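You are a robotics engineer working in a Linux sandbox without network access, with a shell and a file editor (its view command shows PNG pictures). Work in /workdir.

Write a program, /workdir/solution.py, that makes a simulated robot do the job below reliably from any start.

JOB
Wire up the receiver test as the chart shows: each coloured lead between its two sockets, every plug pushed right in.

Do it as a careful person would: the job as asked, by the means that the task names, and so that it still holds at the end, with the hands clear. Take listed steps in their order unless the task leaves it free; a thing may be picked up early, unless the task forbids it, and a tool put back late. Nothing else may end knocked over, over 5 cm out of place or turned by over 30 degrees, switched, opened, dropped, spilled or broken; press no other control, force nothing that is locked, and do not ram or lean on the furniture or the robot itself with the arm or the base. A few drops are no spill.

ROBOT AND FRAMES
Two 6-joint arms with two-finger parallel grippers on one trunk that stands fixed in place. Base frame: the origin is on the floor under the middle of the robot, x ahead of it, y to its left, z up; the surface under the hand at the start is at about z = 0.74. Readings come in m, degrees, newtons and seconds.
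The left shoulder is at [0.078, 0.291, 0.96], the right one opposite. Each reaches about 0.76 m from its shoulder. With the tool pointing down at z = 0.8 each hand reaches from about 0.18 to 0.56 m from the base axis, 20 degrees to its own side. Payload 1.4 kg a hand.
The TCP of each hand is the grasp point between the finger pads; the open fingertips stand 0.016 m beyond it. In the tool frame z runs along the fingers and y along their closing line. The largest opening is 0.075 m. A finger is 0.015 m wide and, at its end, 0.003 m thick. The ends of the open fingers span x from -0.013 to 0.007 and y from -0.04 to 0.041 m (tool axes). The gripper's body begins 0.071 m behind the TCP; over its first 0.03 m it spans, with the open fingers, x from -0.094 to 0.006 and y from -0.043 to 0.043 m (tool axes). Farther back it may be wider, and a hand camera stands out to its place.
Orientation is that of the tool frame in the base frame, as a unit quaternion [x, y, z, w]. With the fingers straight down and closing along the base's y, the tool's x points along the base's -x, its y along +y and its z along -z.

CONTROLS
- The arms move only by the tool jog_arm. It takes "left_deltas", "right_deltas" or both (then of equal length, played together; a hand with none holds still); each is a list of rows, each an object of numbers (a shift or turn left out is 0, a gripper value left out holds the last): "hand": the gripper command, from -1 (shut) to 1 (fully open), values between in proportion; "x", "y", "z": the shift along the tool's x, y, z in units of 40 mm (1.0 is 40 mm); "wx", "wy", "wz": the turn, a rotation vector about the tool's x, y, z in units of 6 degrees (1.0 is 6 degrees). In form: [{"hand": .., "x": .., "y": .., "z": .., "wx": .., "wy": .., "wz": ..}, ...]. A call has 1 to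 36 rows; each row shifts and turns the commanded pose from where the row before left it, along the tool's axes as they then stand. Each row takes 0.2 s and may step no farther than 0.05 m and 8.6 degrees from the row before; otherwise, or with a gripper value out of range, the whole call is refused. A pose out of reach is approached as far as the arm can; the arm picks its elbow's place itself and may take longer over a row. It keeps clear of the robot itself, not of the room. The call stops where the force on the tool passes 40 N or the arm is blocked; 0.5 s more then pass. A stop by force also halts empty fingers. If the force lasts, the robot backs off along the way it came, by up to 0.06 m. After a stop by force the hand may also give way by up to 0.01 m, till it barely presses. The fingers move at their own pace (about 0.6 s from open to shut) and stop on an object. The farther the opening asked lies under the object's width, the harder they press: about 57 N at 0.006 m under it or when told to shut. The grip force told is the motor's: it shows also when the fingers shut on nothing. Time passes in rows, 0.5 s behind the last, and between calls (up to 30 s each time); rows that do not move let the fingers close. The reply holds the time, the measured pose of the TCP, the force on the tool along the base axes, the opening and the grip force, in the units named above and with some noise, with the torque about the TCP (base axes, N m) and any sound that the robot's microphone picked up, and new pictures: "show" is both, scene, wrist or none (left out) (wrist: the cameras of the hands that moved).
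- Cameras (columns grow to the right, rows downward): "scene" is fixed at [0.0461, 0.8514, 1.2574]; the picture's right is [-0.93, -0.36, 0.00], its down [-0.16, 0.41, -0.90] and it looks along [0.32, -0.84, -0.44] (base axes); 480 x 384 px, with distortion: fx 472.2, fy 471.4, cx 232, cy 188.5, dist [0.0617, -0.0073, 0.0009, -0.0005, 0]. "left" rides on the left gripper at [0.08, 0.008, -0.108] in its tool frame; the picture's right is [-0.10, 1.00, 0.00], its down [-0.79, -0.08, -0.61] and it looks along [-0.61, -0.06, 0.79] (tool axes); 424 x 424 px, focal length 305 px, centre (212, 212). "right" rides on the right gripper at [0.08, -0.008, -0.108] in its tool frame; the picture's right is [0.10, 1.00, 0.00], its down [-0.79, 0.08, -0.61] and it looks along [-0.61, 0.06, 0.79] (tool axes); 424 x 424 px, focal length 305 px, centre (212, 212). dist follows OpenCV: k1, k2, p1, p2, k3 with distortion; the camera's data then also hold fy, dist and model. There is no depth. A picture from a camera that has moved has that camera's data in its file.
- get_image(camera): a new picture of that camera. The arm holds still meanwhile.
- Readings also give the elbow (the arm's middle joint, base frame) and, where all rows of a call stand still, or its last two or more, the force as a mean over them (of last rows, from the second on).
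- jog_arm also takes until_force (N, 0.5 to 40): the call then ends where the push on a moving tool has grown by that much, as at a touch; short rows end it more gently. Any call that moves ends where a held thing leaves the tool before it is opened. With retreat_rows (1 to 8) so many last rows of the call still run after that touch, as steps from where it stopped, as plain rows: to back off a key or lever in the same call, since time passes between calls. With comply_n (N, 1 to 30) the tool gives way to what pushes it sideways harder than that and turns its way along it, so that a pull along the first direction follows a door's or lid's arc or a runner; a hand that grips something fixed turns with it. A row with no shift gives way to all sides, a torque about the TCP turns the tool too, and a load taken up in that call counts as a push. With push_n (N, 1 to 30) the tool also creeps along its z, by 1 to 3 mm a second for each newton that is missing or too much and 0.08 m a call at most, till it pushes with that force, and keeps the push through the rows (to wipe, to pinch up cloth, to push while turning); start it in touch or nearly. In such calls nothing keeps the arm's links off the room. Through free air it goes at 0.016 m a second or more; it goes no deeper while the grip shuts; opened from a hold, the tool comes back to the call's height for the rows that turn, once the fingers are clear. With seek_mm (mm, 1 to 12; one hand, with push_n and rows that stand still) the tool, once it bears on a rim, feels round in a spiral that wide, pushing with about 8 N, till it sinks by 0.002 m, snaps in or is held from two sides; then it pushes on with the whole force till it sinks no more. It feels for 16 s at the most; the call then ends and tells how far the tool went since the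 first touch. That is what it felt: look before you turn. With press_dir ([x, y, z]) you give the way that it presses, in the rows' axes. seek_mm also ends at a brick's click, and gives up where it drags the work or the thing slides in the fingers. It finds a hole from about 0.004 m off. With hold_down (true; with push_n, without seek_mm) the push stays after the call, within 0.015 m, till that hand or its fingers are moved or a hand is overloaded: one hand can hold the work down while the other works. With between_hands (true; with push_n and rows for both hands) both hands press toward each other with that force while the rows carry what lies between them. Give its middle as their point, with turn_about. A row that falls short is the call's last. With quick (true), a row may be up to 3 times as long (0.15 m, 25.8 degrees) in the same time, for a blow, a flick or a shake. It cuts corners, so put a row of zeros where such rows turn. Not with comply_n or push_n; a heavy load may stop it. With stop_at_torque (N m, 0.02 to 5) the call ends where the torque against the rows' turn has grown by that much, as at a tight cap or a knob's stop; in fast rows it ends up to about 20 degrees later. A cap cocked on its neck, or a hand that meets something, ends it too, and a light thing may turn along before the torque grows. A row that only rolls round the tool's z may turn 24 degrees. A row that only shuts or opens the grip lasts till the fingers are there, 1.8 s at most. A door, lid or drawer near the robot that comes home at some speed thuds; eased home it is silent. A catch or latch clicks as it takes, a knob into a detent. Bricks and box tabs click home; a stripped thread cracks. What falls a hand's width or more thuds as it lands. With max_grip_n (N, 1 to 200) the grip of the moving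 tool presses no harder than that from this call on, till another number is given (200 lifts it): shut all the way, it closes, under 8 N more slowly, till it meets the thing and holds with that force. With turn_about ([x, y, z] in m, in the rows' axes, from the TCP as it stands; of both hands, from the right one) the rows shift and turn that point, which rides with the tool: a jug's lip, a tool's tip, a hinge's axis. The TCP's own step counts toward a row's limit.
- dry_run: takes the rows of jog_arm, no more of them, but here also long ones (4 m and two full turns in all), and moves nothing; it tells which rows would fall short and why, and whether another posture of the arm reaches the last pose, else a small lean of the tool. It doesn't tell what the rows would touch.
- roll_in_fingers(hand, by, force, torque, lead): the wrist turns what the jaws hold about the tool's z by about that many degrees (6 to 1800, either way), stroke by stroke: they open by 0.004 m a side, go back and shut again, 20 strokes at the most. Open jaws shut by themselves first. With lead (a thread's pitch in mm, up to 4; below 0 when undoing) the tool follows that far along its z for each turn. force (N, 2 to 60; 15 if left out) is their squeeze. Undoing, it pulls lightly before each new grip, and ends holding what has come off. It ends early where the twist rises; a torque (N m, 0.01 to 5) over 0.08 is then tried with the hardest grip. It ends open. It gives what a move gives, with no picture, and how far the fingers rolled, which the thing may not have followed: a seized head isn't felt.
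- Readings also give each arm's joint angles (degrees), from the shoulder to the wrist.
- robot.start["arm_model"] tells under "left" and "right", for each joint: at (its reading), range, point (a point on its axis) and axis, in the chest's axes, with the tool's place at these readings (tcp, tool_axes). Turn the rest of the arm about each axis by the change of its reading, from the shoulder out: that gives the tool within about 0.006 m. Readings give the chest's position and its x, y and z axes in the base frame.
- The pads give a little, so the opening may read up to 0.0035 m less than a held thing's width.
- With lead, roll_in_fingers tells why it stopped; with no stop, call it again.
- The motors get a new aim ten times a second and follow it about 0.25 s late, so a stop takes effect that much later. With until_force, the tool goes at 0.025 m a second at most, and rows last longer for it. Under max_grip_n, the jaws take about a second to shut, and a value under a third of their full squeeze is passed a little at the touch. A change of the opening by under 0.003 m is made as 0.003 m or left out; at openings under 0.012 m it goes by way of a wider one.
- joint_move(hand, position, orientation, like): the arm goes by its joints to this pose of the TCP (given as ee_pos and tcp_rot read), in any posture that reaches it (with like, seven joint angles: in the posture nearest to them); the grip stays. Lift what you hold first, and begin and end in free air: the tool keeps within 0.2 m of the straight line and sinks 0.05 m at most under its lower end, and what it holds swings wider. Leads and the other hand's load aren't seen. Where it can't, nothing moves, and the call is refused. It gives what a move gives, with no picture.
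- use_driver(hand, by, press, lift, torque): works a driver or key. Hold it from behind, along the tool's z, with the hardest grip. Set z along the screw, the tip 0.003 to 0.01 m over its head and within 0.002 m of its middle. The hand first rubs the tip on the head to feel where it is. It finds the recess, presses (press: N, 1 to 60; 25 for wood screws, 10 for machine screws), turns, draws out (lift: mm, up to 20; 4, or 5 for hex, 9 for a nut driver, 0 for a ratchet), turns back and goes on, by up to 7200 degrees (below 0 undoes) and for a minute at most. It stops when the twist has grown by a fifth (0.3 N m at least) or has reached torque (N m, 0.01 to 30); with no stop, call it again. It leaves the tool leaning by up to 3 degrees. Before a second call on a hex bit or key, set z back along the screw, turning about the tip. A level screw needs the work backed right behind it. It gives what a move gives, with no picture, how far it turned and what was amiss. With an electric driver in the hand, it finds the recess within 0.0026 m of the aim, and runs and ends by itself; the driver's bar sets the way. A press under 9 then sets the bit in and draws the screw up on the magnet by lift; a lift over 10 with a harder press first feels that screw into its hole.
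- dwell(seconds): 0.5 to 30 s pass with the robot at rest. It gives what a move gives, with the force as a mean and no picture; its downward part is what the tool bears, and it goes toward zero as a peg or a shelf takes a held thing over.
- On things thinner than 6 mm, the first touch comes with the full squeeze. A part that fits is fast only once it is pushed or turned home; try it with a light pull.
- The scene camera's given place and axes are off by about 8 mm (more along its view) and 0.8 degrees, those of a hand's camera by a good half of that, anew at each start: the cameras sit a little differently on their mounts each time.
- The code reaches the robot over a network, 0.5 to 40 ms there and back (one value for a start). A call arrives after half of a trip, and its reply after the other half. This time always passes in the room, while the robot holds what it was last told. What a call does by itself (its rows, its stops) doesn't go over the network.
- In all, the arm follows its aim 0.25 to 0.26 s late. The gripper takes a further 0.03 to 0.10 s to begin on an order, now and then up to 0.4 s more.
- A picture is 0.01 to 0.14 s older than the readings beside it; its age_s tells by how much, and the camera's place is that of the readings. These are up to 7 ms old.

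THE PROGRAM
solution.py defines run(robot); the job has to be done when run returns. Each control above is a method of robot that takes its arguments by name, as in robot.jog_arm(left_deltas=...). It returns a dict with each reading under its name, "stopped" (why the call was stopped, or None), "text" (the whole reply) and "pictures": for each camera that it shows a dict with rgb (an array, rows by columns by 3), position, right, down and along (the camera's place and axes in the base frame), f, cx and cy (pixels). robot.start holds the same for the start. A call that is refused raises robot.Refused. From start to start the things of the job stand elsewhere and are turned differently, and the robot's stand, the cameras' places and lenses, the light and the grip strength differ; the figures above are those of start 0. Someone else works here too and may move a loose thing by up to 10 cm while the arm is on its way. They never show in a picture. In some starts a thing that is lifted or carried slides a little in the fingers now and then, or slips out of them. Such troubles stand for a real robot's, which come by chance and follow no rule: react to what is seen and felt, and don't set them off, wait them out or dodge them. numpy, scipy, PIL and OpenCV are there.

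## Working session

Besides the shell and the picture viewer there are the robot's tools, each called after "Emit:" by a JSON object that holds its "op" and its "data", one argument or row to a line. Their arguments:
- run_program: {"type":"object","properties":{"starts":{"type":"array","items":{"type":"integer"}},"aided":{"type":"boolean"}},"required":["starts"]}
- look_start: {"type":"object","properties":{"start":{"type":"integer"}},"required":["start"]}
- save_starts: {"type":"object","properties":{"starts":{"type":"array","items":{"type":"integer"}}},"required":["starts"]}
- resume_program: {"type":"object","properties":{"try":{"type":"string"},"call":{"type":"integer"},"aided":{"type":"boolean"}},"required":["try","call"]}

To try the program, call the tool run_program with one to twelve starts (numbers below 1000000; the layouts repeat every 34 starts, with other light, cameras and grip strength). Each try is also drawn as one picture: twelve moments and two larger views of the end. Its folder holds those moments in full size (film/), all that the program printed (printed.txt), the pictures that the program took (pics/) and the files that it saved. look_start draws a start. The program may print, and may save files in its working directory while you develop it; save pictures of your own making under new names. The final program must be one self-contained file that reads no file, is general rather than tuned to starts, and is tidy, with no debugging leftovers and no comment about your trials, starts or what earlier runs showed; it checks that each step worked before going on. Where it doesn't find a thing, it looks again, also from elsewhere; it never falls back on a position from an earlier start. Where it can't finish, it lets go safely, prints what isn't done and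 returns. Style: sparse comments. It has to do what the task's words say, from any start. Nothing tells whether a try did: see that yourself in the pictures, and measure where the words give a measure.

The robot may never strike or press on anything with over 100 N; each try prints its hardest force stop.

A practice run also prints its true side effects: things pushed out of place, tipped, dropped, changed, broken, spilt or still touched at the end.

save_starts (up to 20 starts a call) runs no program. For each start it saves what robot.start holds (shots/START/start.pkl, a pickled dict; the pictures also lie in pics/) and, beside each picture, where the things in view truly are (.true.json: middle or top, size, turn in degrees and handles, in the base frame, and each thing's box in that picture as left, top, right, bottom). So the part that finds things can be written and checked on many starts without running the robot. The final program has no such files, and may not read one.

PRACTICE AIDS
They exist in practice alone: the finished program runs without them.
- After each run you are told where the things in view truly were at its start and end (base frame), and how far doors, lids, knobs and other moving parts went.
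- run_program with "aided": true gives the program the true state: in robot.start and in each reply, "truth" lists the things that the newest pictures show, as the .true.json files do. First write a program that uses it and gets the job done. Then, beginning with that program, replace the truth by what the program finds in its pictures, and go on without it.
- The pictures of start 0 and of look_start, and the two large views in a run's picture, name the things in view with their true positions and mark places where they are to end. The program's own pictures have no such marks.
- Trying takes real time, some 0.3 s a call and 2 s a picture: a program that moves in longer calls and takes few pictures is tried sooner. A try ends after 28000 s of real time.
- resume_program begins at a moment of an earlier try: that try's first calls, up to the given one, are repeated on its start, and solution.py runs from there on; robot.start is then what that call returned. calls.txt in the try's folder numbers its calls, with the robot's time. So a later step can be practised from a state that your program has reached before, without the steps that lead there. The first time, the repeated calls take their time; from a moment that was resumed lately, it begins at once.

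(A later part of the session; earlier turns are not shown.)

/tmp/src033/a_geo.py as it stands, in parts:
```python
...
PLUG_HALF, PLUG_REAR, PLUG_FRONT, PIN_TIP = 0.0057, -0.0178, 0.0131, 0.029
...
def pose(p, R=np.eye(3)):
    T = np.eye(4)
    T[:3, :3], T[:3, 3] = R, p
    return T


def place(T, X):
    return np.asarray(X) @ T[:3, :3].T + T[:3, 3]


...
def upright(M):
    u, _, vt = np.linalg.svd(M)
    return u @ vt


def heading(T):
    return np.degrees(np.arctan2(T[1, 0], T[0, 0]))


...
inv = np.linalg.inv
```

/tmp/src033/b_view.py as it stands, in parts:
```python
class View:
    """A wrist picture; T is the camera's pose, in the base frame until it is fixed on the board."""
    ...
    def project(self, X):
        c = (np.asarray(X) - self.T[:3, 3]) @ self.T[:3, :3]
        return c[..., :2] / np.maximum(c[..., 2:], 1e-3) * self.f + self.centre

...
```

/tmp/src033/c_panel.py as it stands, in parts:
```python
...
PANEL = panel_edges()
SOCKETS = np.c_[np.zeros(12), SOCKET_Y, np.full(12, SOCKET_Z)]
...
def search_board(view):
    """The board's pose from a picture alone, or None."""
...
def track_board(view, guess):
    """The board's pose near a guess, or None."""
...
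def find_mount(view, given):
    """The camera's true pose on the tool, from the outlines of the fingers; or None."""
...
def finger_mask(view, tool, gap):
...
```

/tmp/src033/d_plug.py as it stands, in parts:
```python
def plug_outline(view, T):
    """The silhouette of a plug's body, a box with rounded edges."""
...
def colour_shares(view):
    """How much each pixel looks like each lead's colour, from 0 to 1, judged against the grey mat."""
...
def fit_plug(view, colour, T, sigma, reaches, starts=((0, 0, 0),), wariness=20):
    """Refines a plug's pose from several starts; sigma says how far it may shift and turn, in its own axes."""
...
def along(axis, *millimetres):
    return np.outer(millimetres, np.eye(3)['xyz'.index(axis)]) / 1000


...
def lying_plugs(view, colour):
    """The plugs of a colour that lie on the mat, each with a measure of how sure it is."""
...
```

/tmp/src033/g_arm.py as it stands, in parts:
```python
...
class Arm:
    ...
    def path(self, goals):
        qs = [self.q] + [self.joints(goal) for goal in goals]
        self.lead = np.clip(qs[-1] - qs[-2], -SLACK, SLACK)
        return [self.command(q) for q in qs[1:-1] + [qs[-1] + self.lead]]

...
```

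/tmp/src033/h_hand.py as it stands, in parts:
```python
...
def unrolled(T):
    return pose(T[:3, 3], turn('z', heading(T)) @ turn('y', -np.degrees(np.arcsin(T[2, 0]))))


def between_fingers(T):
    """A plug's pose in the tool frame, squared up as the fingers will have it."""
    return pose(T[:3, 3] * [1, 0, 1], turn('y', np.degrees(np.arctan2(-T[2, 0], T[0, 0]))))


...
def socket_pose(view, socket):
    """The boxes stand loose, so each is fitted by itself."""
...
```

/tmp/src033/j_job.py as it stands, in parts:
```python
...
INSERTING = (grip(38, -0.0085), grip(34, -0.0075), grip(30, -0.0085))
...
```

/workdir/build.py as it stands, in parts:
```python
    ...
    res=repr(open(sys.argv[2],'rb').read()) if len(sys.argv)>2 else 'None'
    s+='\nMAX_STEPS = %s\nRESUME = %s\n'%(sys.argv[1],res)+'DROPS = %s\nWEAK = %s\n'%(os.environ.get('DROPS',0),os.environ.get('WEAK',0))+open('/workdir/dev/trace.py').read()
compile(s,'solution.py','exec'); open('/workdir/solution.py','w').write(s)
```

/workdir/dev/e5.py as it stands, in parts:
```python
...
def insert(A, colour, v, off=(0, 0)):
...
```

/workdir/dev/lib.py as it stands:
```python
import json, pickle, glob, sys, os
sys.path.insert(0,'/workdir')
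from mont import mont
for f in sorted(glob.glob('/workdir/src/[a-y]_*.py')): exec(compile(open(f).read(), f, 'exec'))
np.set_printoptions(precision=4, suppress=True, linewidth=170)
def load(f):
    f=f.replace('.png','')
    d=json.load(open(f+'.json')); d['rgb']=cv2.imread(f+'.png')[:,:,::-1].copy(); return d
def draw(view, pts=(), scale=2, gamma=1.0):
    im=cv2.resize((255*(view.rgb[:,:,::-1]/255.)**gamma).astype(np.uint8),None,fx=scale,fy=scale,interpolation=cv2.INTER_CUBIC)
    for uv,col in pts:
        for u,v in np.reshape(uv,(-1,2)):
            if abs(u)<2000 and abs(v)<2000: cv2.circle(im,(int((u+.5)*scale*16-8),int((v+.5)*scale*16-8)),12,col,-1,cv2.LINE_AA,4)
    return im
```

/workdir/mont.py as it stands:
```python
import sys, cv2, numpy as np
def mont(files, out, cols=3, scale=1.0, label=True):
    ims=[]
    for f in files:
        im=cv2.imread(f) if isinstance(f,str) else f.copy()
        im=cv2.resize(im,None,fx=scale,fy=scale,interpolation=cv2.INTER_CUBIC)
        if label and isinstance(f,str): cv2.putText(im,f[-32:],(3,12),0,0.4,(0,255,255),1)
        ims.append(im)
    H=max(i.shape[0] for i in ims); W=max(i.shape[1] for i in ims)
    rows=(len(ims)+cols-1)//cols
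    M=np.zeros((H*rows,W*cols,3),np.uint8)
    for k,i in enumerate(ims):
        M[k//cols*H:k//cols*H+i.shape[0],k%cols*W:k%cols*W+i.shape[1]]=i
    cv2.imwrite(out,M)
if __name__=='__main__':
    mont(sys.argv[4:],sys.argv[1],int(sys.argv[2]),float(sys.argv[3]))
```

View /workdir/v/a.png

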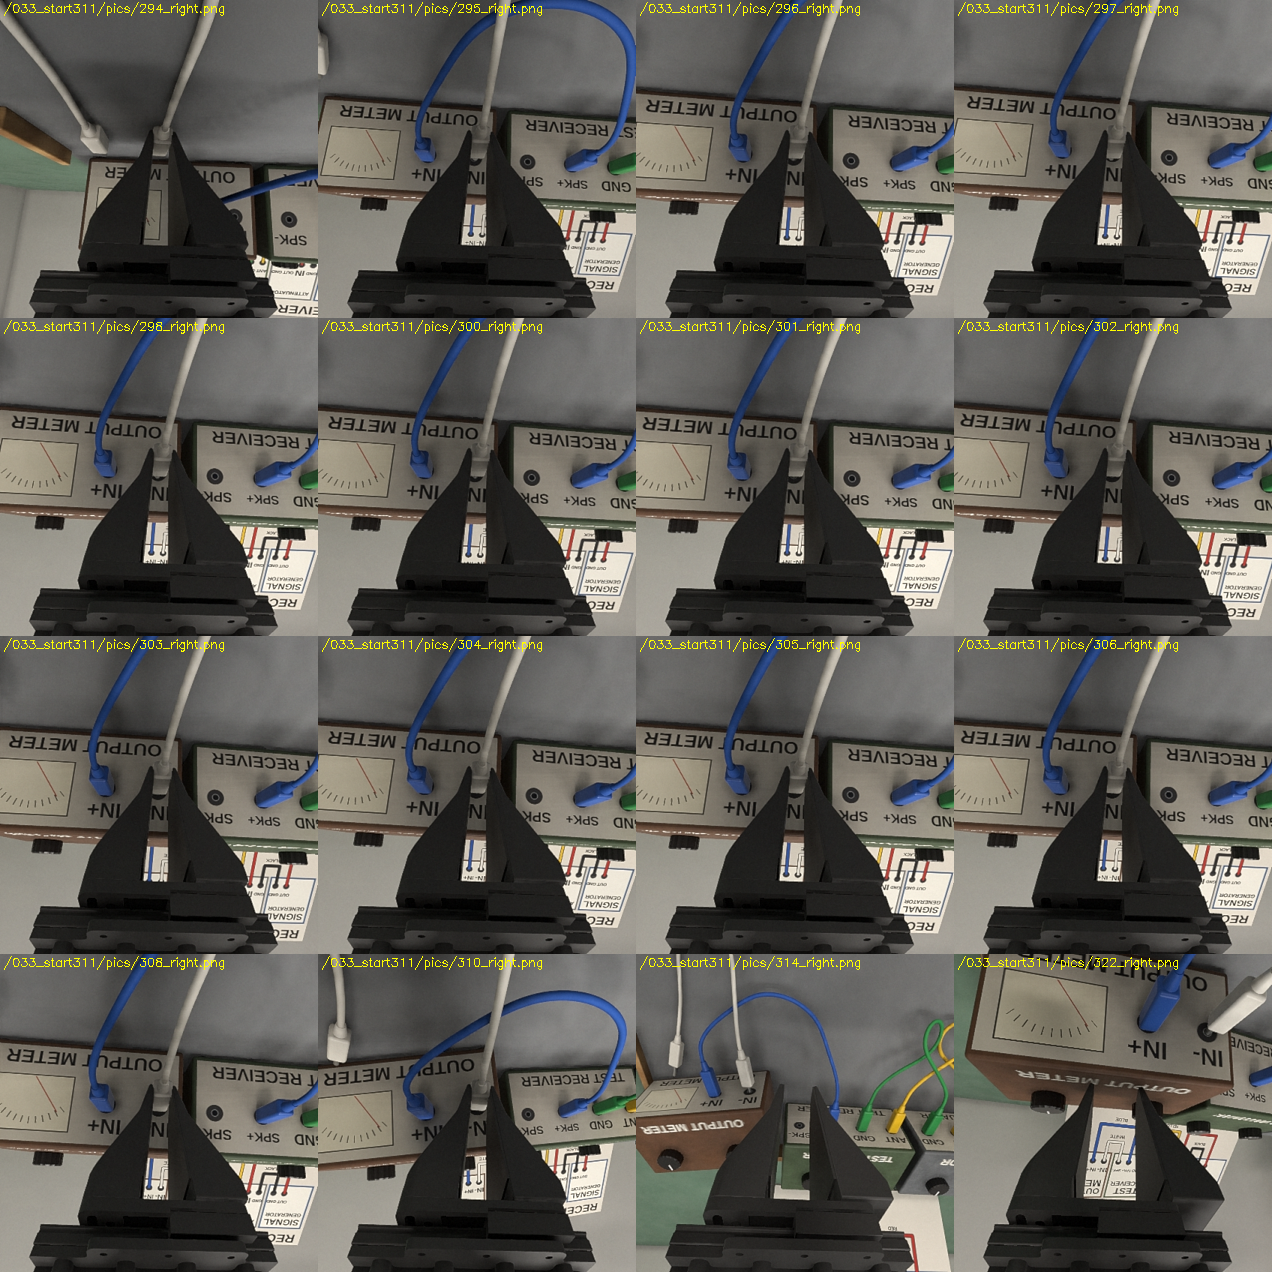

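```bash
cd /workdir && cat > dev/replay.py <<'E'
"""board-frame views from a final run's pics"""
import sys; sys.path.insert(0,'dev')
from lib import *
def trace(*a,**k): pass
import builtins; builtins.trace=trace
def given(side):
    s=1 if side=='left' else -1
    return pose([.08,.008*s,-.108],upright(np.array([[-.1*s,1,0],[-.79,-.08*s,-.61],[-.61,-.06*s,.79]]).T))
def setup(run,side):
    v=View(load('runs/%s/pics/002_%s'%(run,side))); v.gap=.075
    cam=v.T; B=search_board(v); m=find_mount(v,given(side)); return B,m
def fix(run,side,n,B,m,gap,err=np.eye(4)):
    v=View(load('runs/%s/pics/%03d_%s'%(run,n,side))); v.gap=gap
    read=v.T@inv(given(side)); best=None
    tool=err@inv(B)@v.T@inv(m); v.T=tool@m; v.hidden=finger_mask(v,tool,gap)
    b=track_board(v,np.eye(4)); v.fixed=b is not None
    if v.fixed: v.T=inv(b)@v.T; err=inv(b)@err
    v.tool=v.T@inv(m); v.shares=colour_shares(v); v.read=read
    return v,err
E
cat > /tmp/r1.py <<'E'
import sys; sys.path.insert(0,'/workdir/dev')
from replay import *
run='033_start311'; B,m=setup(run,'right'); err=np.eye(4); ims=[]
for n in (287,291,292,294,295,296,297,298,300,301,302,303,304,305,306,308):
    v,err=fix(run,'right',n,B,m,.011 if n>292 else .028,err)
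    if n==287: T=max(lying_plugs(v,'white'),key=lambda p:p[0]+10*p[1][1,3]*(p[0]>3.2))[1]; print(T[:3,3]*1000,heading(T)); continue
    if n<294: T=unrolled(fit_plug(v,'white',T,(0.0002, 0.003, 0.003, 0.003, 0.005, 0.1), (6, 4, 3, 2, 1.5)).T); print(n,v.fixed,T[:3,3]*1000); P=T
    else:
        if n==294: held=between_fingers(inv(v.tool)@T); print('held',(inv(held)-INSERTING[0])[:3,3]*1000)
        f=fit_plug(v,'white',v.tool@held,(0.0002, 0.0002, 0.002, 0.001, 0.006, 0.001), (3, 2, 1.5),along('z', 0, -2, 2, -4, 4, -6, 6), 30)
        hole=socket_pose(v,10); P=v.tool@held
        print(n,v.fixed,'hole',np.round((hole[:3,3]-SOCKETS[10])*1000,1),'tip',np.round(place(inv(hole)@P,[PIN_TIP,0,0])*1000,1),'refit',np.round((inv(P)@f.T)[:3,3]*1000,1),np.round(f[1:],2),'read',np.round(v.read[:3,3]*1000,1))
    im=draw(v,[(v.project(plug_outline(v,P)[0]),(255,0,255)),(v.project(place(P,[PIN_TIP,0,0])),(0,0,255)),(v.project(PANEL[0]),(0,255,0))],scale=3,gamma=.8)[420:800,480:820]
    cv2.putText(im,str(n),(3,18),0,.7,(0,255,255),2); ims.append(im)
mont(ims,'v/a.png',5,.8)
E
python3 /tmp/r1.py
```

```text
[ -60.2675 -307.2462    7.2   ] -3.766893758168114
291 True [ -60.306  -307.7065    4.2454]
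292 True [ -60.1856 -305.8879    4.3926]
held [-9.8238  0.      1.1371]
294 True hole [-0.2  0.1  0. ] tip [-26.5 -71.5 -47.5] refit [-0.   0.  -0.4] [0.38 0.14 0.04] read [ 353.5 -316.9  778.2]
295 True hole [-0.1  0.2  0. ] tip [-7.9  0.2 -1. ] refit [-0.  -0.   3.2] [0.29 0.04 0.  ] read [ 371.2 -248.8  824.1]
296 True hole [0.  0.4 0. ] tip [ 7.4 -0.2 -4. ] refit [-0.   0.   3.2] [0.38 0.03 0.01] read [ 390.4 -250.9  823.2]
297 True hole [0.  0.4 0. ] tip [ 5.9 -0.8 -0.7] refit [0.  0.  7.6] [0.4  0.03 0.  ] read [ 388.6 -251.4  826.5]
298 True hole [0.1 0.4 0. ] tip [ 6.1 -0.6 -1.5] refit [-0.   0.   3.1] [0.3  0.04 0.01] read [ 388.7 -251.5  825.1]
300 True hole [-0.   0.4  0. ] tip [ 6.1  0.5 -2.7] refit [-0.   0.   1.5] [0.29 0.04 0.  ] read [ 388.8 -250.2  824.5]
301 True hole [0.  0.3 0. ] tip [10.3  0.  -4.6] refit [-0.   0.   1.6] [0.33 0.04 0.  ] read [ 392.5 -251.6  821.6]
302 True hole [-0.   0.5  0. ] tip [14.1 -0.1 -4.8] refit [-0.   0.   1.6] [0.33 0.02 0.  ] read [ 396.3 -250.8  821.7]
303 True hole [0. 0. 0.] tip [ 9.1  0.4 -5. ] refit [-0.   0.   1.5] [0.33 0.02 0.01] read [ 390.4 -251.7  823. ]
304 True hole [-0.2 -0.  -0. ] tip [10.1  0.1 -2.8] refit [-0.   0.   0.6] [0.48 0.04 0.  ] read [ 391.5 -251.3  822.5]
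305 True hole [-0.2  0.6 -0. ] tip [11.8  1.3 -3.3] refit [0.  0.  0.6] [0.43 0.03 0.  ] read [ 392.4 -249.4  823.2]
306 True hole [-0.2  0.9 -0. ] tip [11.8  1.  -2.8] refit [0.  0.  0.5] [0.48 0.05 0.  ] read [ 394.3 -250.3  822.3]
308 True hole [-0.2  0.9 -0. ] tip [11.9  0.9 -3. ] refit [-0.   0.   0.5] [0.43 0.04 0.  ] read [ 394.7 -250.3  822.3]
```

View /workdir/v/a.png

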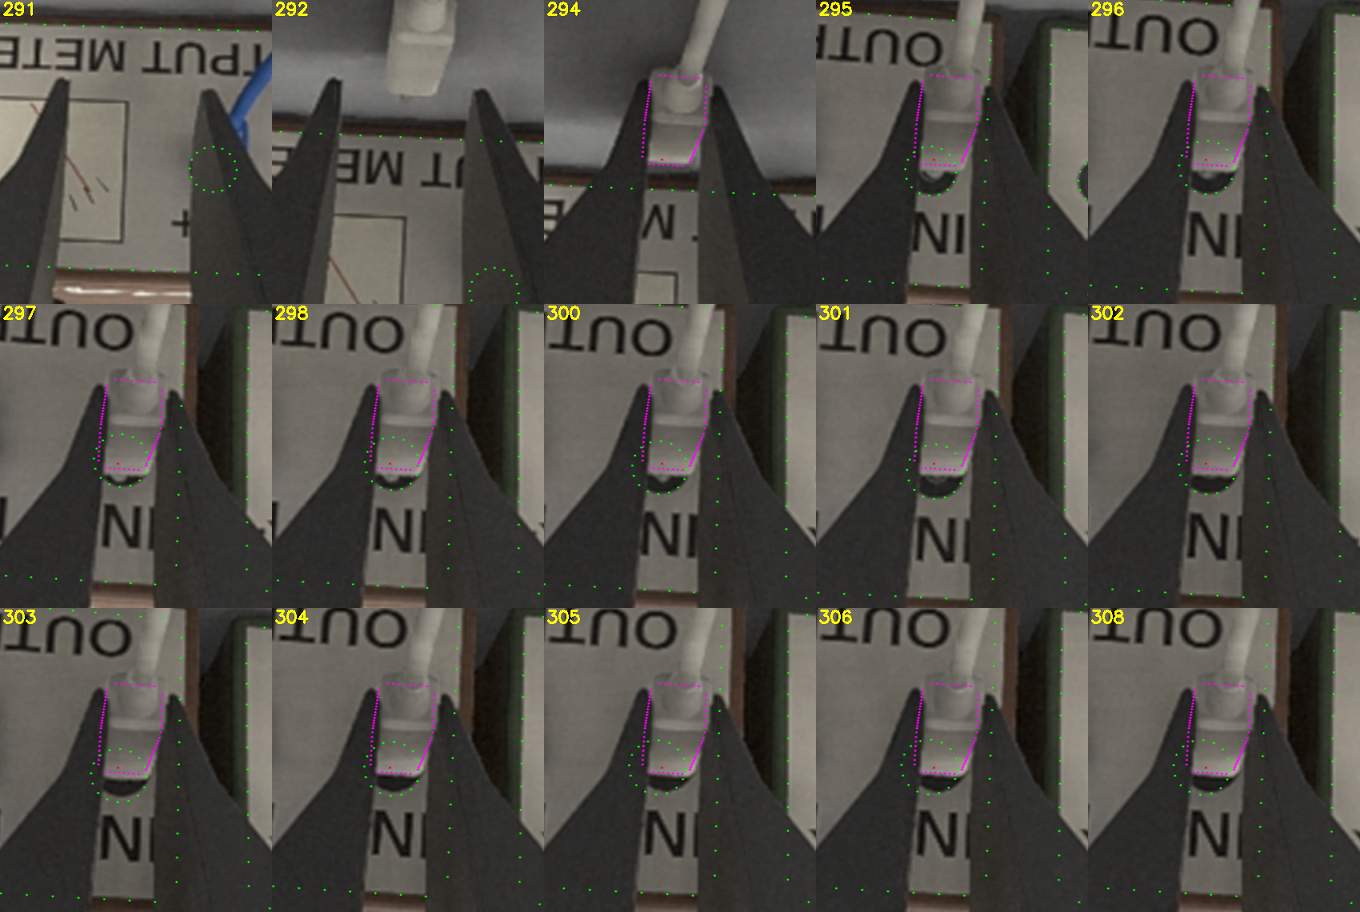

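```bash
cd /workdir && sed -i "s/T=max(lying_plugs(v,'white'),key=lambda p:p\[0\]+10\*p\[1\]\[1,3\]\*(p\[0\]>3.2))\[1\];/L=lying_plugs(v,'white'); print([(round(s,2),np.round(T[:2,3]*1000),round(heading(T))) for s,T in L]); T=max([p for p in L if abs(p[1][1,3]+.256)<.01],key=lambda p:p[0])[1];/" /tmp/r1.py && python3 /tmp/r1.py
```

```text
[(np.float32(4.23), array([ -65., -302.]), -4), (np.float32(4.12), array([ -64., -256.]), -6), (np.float32(4.06), array([ -64., -256.]), -6), (np.float32(3.33), array([ -69., -302.]), 176), (np.float32(3.33), array([ -70., -258.]), -1), (np.float32(2.67), array([ -60., -307.]), -4)]
[ -64.1525 -255.9271    7.2   ] -6.088889987330568
291 True [ -64.245  -256.7347    6.7733]
292 True [ -64.2794 -257.0213    6.5161]
held [-0.7442  0.     -0.9319]
294 True hole [-0.2  0.1  0. ] tip [-35.5 -70.6 -45.5] refit [ 0. -0. -0.] [0.56 0.13 0.04] read [ 353.5 -316.9  778.2]
295 True hole [-0.1  0.2  0. ] tip [-17.    0.3   1.1] refit [ 0.  -0.   1.7] [0.56 0.03 0.  ] read [ 371.2 -248.8  824.1]
296 True hole [0.  0.4 0. ] tip [-1.7 -0.2 -1.8] refit [ 0.  -0.   1.7] [0.69 0.03 0.  ] read [ 390.4 -250.9  823.2]
297 True hole [0.  0.4 0. ] tip [-3.1 -0.8  1.5] refit [ 0.  -0.   1.6] [0.56 0.03 0.  ] read [ 388.6 -251.4  826.5]
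298 True hole [0.1 0.4 0. ] tip [-3.  -0.6  0.5] refit [ 0.  -0.   1.8] [0.56 0.04 0.  ] read [ 388.7 -251.5  825.1]
300 True hole [-0.   0.4  0. ] tip [-2.9  0.4 -0.5] refit [ 0.  -0.   1.6] [0.59 0.03 0.  ] read [ 388.8 -250.2  824.5]
301 True hole [0.  0.3 0. ] tip [ 1.2 -0.1 -2.6] refit [ 0.  -0.   1.8] [0.62 0.04 0.  ] read [ 392.5 -251.6  821.6]
302 True hole [-0.   0.5  0. ] tip [ 5.1 -0.1 -2.5] refit [-0.  -0.   1.8] [0.75 0.02 0.  ] read [ 396.3 -250.8  821.7]
303 True hole [0. 0. 0.] tip [ 0.1  0.2 -2.4] refit [ 0.  -0.   1.7] [0.69 0.03 0.  ] read [ 390.4 -251.7  823. ]
304 True hole [-0.2 -0.  -0. ] tip [ 1.1  0.  -0.8] refit [0.  0.  0.7] [0.53 0.04 0.01] read [ 391.5 -251.3  822.5]
305 True hole [-0.2  0.6 -0. ] tip [ 2.8  1.3 -1. ] refit [0.  0.  0.8] [0.53 0.03 0.01] read [ 392.4 -249.4  823.2]
306 True hole [-0.2  0.9 -0. ] tip [ 2.7  0.9 -0.8] refit [0.  0.  0.8] [0.53 0.04 0.01] read [ 394.3 -250.3  822.3]
308 True hole [-0.2  0.9 -0. ] tip [ 2.8  0.8 -1. ] refit [0.  0.  0.9] [0.53 0.04 0.  ] read [ 394.7 -250.3  822.3]
```

View /workdir/v/a.png

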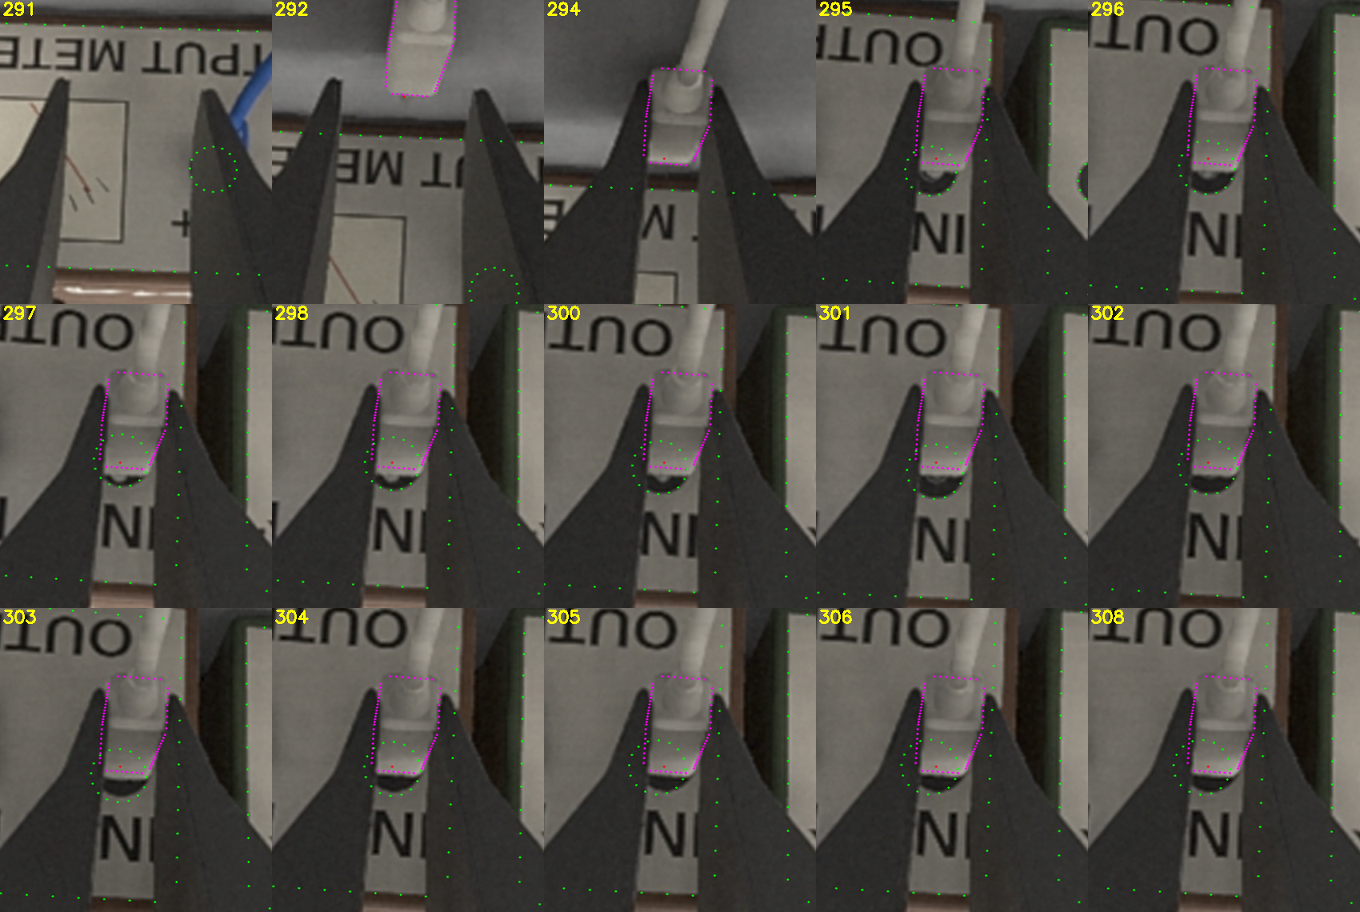

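```bash
cd /workdir; wc -l src/*; cat src/h_hand.py
```

```text
   91 src/a_geo.py
   84 src/b_view.py
  129 src/c_panel.py
  153 src/d_plug.py
   35 src/e_chart.py
   30 src/f_kin.py
  205 src/g_arm.py
  218 src/h_hand.py
  327 src/j_job.py
 1272 total


def grip(pitch, tip):
    """The tool's pose on a lying plug, with the fingertips at tip along it and just clear of the mat."""
    s, c = np.sin(np.radians(pitch)), np.cos(np.radians(pitch))
    return hand_pose([tip - 0.016 * s + 0.0014 * c, 0, 0.016 * c + max(0.0067 * s, -0.0043 * s) - 0.0032], pitch)


def raised(T, height):
    return shifted(T, [0, 0, max(0, height - T[2, 3])])


def clears_boxes(tool):
    corners = np.array([[-0.004, 0.014, 0.016], [-0.094, 0.043, -0.071], [-0.094, 0.055, -0.11], [0.007, 0.055, -0.07],
                        [0.1, 0.03, -0.09], [0.007, 0.014, 0.016]])
    hull = np.linspace(corners, np.roll(corners, 1, 0), 30).reshape(-1, 3)
    x, _, z = place(tool, np.r_[hull, hull * [1, -1, 1]]).T
    return not ((x > -0.003) & (z < BOX_TOP + 0.003) | (x > 0.01) & (z < BOX_TOP + 0.018)).any()


def unrolled(T):
    return pose(T[:3, 3], turn('z', heading(T)) @ turn('y', -np.degrees(np.arcsin(T[2, 0]))))


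def between_fingers(T):
    """A plug's pose in the tool frame, squared up as the fingers will have it."""
    return pose(T[:3, 3] * [1, 0, 1], turn('y', np.degrees(np.arctan2(-T[2, 0], T[0, 0]))))


def finger_room(tool, obstacles):
    """How far out from the middle each finger's inner face may stand without touching the obstacles."""
    x, y, z = place(inv(tool), obstacles).T
    front, back = np.interp(z, FINGER[:3, 2], FINGER[:3, 0]), np.interp(z, FINGER[:3:-1, 2], FINGER[:3:-1, 1])
    thick = 0.0022 + (back - 0.0022) * np.clip((x - front) / (0.0067 - front), 0, 1)
    beside = (z < 0.018) & (z > -0.06) & (x > front - 0.002) & (x < 0.009)
    return np.array([np.min((side * y - thick)[beside & (side * y > 0)], initial=0.0224) for side in (1, -1)])


def aim_at(view, colour, T, least):
    """The plug's pose as the hand's camera sees it now."""
    fit = fit_plug(view, colour, T, (0.0002, 0.003, 0.003, 0.003, 0.005, 0.1), (6, 4, 3, 2, 1.5))
    trace('plug', np.round(fit.T[:3, 3] * 1000, 1), np.round(np.degrees(rotvec(fit.T[:3, :3])), 1), np.round(fit[1:], 2), np.round((inv(T) @ fit.T)[:3, 3] * 1000, 1), truth=(None, colour, fit.T), draw=(view, fit.T))
    if fit.edges < 0.2 or fit.sure < least:
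        raise Setback('the %s plug is not where it was' % colour)
    return unrolled(fit.T)


def pick(arm, plug, hold, obstacles):
    """Grips a plug, each finger going down midway between it and its neighbour, and notes how it is held."""
    left, right = np.maximum(0.008, (finger_room(plug.T @ hold, obstacles) + PLUG_HALF) / 2)
    around = shifted(hold, [0, (left - right) / 2, 0])
    above = shifted(plug.T @ around, [0, 0, 0.05])
    arm.move(raised(above, TRAVEL_Z), above, opening=left + right, look=True)
    view = arm.look()
    T = fit_plug(view, plug.colour, plug.T, LYING, (6, 4, 3, 2, 1.5), along('x', 0, -9, 9)).T
    trace('recheck', np.round((inv(plug.T) @ T)[:3, 3] * 1000, 1))
    T = aim_at(view, plug.colour, T if distance(T, plug.T) > 0.0065 else plug.T, 0.55)
    for _ in range(3):
        arm.move(shifted(T @ around, [0, 0, 0.017]), step=0.02, look=True)
        T = aim_at(arm.look(), plug.colour, T, 0.3)
        arm.settle(shifted(T @ around, [0, 0, 0.017]), [0.004, 0.002, 0.006])
        arm.move(T @ around, step=0.01, free=False)
        arm.settle(T @ around, [0.002, 0.003, 0.002])
        if (arm.tool() - T @ around)[2, 3] < 0.003:
            break
        trace('BLOCKED', np.round((arm.tool() - T @ around)[:3, 3] * 1000, 1))
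    else:
        raise Setback('the fingers do not get down beside the %s plug' % plug.colour)
    hitch = arm.drive([], opening=0, still=1, look=True)
    view = arm.look(within=0.003)
    held = between_fingers(inv(view.tool) @ T)
    trace('gripped', arm.gap, np.round([left * 1000, right * 1000]).astype(int).tolist().__repr__().strip("[]"), np.round((inv(held) - hold)[:3, 3] * 1000, 1), truth=(arm, plug.colour, view.tool @ held), draw=(view, view.tool @ held))
    if hitch or not arm.holding or (np.abs(inv(held) - hold)[:3, 3] > 0.004).any():
        raise Setback('the fingers did not close well on the %s plug' % plug.colour)
    arm.held = held


def carry(arm, colour, goal):
    """Takes the hand with its plug to a pose by way of the free air above the cords."""
    arm.move(raised(arm.tool(), CARRY_Z), raised(goal, CARRY_Z), goal, step=0.025, look=True)
    if not arm.holding:
        raise Setback('the %s plug slipped out' % colour)
    return arm.look()


def refit_held(view, colour, held):
    """Where the plug sits in the fingers now."""
    fit = fit_plug(view, colour, view.tool @ held, (0.0002, 0.0002, 0.002, 0.001, 0.006, 0.001), (3, 2, 1.5),
                   along('z', 0, -2, 2, -4, 4, -6, 6), 30)
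    trace('held', np.round((inv(view.tool @ held) @ fit.T)[:3, 3] * 1000, 1), np.round(fit[1:], 2), truth=(None, colour, fit.T), draw=(view, fit.T))
    return between_fingers(inv(view.tool) @ fit.T)


def let_go(arm, look=False):
    arm.drive([arm.command(arm.q)])
    arm.drive([], opening=max(RELEASE, arm.gap), still=1)
    tool, arm.held = arm.tool(), None
    arm.move(shifted(tool, [0, 0, 0.02]), raised(shifted(tool, [0, 0, 0.05]), TRAVEL_Z), step=0.02, look=look)


def lay(arm, colour, goal):
    above = shifted(goal, [0, 0, 0.02])
    carry(arm, colour, above)
    arm.settle(above, [0.003, 0.0015, 0.004])
    arm.move(goal, step=0.01, free=False)
    let_go(arm)


def socket_pose(view, socket):
    """The boxes stand loose, so each is fitted by itself."""
    mine = np.abs(PANEL[0][:, 1] - BOX_Y[(socket + 2) // 4]) < 0.08
    best = 25, np.eye(4)
    for x in (0, -0.004, 0.004, -0.008, 0.008, -0.012):
        T, found, seen = align(view, view.smooth.min(-1), rigid(PANEL[0][mine], PANEL[1][mine]), pose([x, 0, 0]),
                               SOCKETS[socket], [0.001, 0.002, 1e-5, 1e-5, 1e-5, 0.01], (3, 2, 1.5))
        best = max(best, (found - 6 * bool(x), T), key=lambda fit: fit[0])
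        if found > 0.5 * seen:
            break
    return best[1] @ pose(SOCKETS[socket])


def plug_in_socket(view, colour, socket):
    """The fit of a plug of this colour in the socket, and how far it stands out from being home."""
    home = socket_pose(view, socket) @ pose([HOME, 0, 0])
    fit = fit_plug(view, colour, home, (0.002, 0.0002, 0.0002, 0.1, 0.005, 0.005), (3, 2, 1.5),
                   along('x', *range(0, -16, -3)), 12)
    return fit, (home - fit.T)[0, 3]


def press(arm, poses, still=0):
    """Tells whether the plug was heard to snap in."""
    arm.drive(poses, look=True, still=still)
    return 'snap' in arm.reply['text']


def peck(arm, tool_at):
    """Draws back, brings the pin to the panel with every joint turning one way, and presses lightly."""
    touch = arm.joints(tool_at(TOUCHING + 0.002))
    way = (touch - arm.joints(tool_at(TOUCHING - 0.008))) / 0.01
    lead = SLACK * np.sign(way)
    back = arm.command(touch - np.sign(way) * np.maximum(0.01 * np.abs(way), 0.014) - lead)
    near, there = (arm.command(touch + d * way + lead) for d in (-0.005, 0))
    firm = [arm.command(touch + lead, 3), arm.command(touch + 0.003 * way + lead, 7)]
    return press(arm, [back, back, near, near, there, there] + firm, still=1)


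def push(arm, hole, tip, most, rock):
    """Pushes the plug in, rocks it so that it cannot bind, and eases off again within one call."""
    def command(x, force, pitch=0.0, yaw=0.0):
        plug = hole @ about([0.006, 0, 0], np.radians([0, 0, 0, 0, pitch, yaw])) @ pose([x, *tip[1:]])
        return arm.command(arm.joints(plug @ inv(arm.held)), force)

    poses = [command(min(HOME, TOUCHING + force / 750), force) for force in (10, 14, 18, most)]
    poses += [command(HOME, most, rock * np.sin(2 * a), rock * np.sin(a)) for a in np.linspace(0, 2 * np.pi, 13)]
    poses += [command(HOME, force) for force in (17, 12, 7, 2)]
    trace('push', most, rock, round(np.linalg.norm((poses[4] - command(HOME, 0))[:3, 3]), 3), round(np.degrees(np.linalg.norm(rotvec(poses[4][:3, :3] @ command(HOME, 0)[:3, :3].T))), 1))
    return press(arm, poses)


def pin_tip(arm, colour, socket):
    """A picture, the socket's pose in it, and where the held plug's pin ends from the socket's mouth."""
    if not arm.holding:
        raise Setback('the %s plug slipped out' % colour)
    view = arm.look(learn=False)
    hole = socket_pose(view, socket)
    tip = place(inv(hole) @ view.tool @ arm.held, [PIN_TIP, 0, 0])
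    trace('tip', np.round(tip * 1000, 1), 'drift', np.round(arm.drift * 1000, 1), np.round(np.degrees(rotvec((inv(hole) @ view.tool @ arm.held)[:3, :3])), 1), truth=(arm, colour, view.tool @ arm.held), draw=(view, view.tool @ arm.held))
    return view, hole, tip


def push_home(arm, colour, socket, view, hole, tip):
    """Pushes while the pin goes on in; tells whether it snapped, and how deep it is."""
    first = tip[0]
    for most, rock in ((PUSH_FORCE - 1.5, 1.0), (PUSH_FORCE, 1.4), (PUSH_FORCE, 2.0)):
        arm.learn(view.tool)
        if push(arm, hole, tip, most, rock):
            return True, HOME - TOUCHING
        view, hole, tip = pin_tip(arm, colour, socket)
        if arm.reply['stopped'] or tip[0] < min(first + 0.002, 0.006):
            break
    return False, tip[0]


def seat(arm, colour, socket):
    """Pecks until the pin is in, then pushes; after each miss the picture and the places tried guide the next peck."""
    view = carry(arm, colour, pose(SOCKETS[socket] + [STANDOFF, 0, 0]) @ inv(arm.held))
    hole, arm.held = socket_pose(view, socket), refit_held(view, colour, arm.held)
    steps = np.arange(-24, 25) * 0.00025
    grid = np.stack(np.meshgrid(steps, steps), -1)
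    belief, target = (1 + ((grid / [0.001, 0.0016]) ** 2).sum(-1)) ** -2.5, np.zeros(2)

    def tool_at(x):
        return hole @ pose([x, *(target - arm.drift)]) @ inv(arm.held)

    for attempt in range(8):
        if peck(arm, tool_at):
            return True
        if arm.reply['stopped']:
            break
        view, hole, tip = pin_tip(arm, colour, socket)
        if tip[0] > 0.002 and np.linalg.norm(tip[1:]) < 0.006:
            error = arm.board, arm.offsets, arm.error
            snapped, depth = push_home(arm, colour, socket, view, hole, tip)
            if depth > 0.006:
                return snapped
            arm.board, arm.offsets, arm.error = error
        sight = place(hole, tip) - view.T[:3, 3]
        slide = -0.7 * np.clip(tip[0], -0.002, 0.004) * sight / sight[0]
        arm.held = shifted(arm.held, slide @ view.tool[:3, :3] * [1, 0, 1])
        tip = tip + slide
        arm.drift = arm.drift + max(1 / (attempt + 1.2), 0.5) * (tip[1:] - target)
        if np.linalg.norm(arm.drift) > 0.014:
            break
        belief = belief * (1 - 0.9 * np.exp(-(np.linalg.norm(grid - tip[1:], axis=-1) / 0.0013) ** 4))
        target = grid.reshape(-1, 2)[cv2.GaussianBlur(belief, (0, 0), 3).argmax()]
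    arm.drift = np.zeros(2)
    arm.move(shifted(arm.tool(), [-0.02, 0, 0]), step=0.01)
    raise Setback('the %s plug found no hole' % colour)
```

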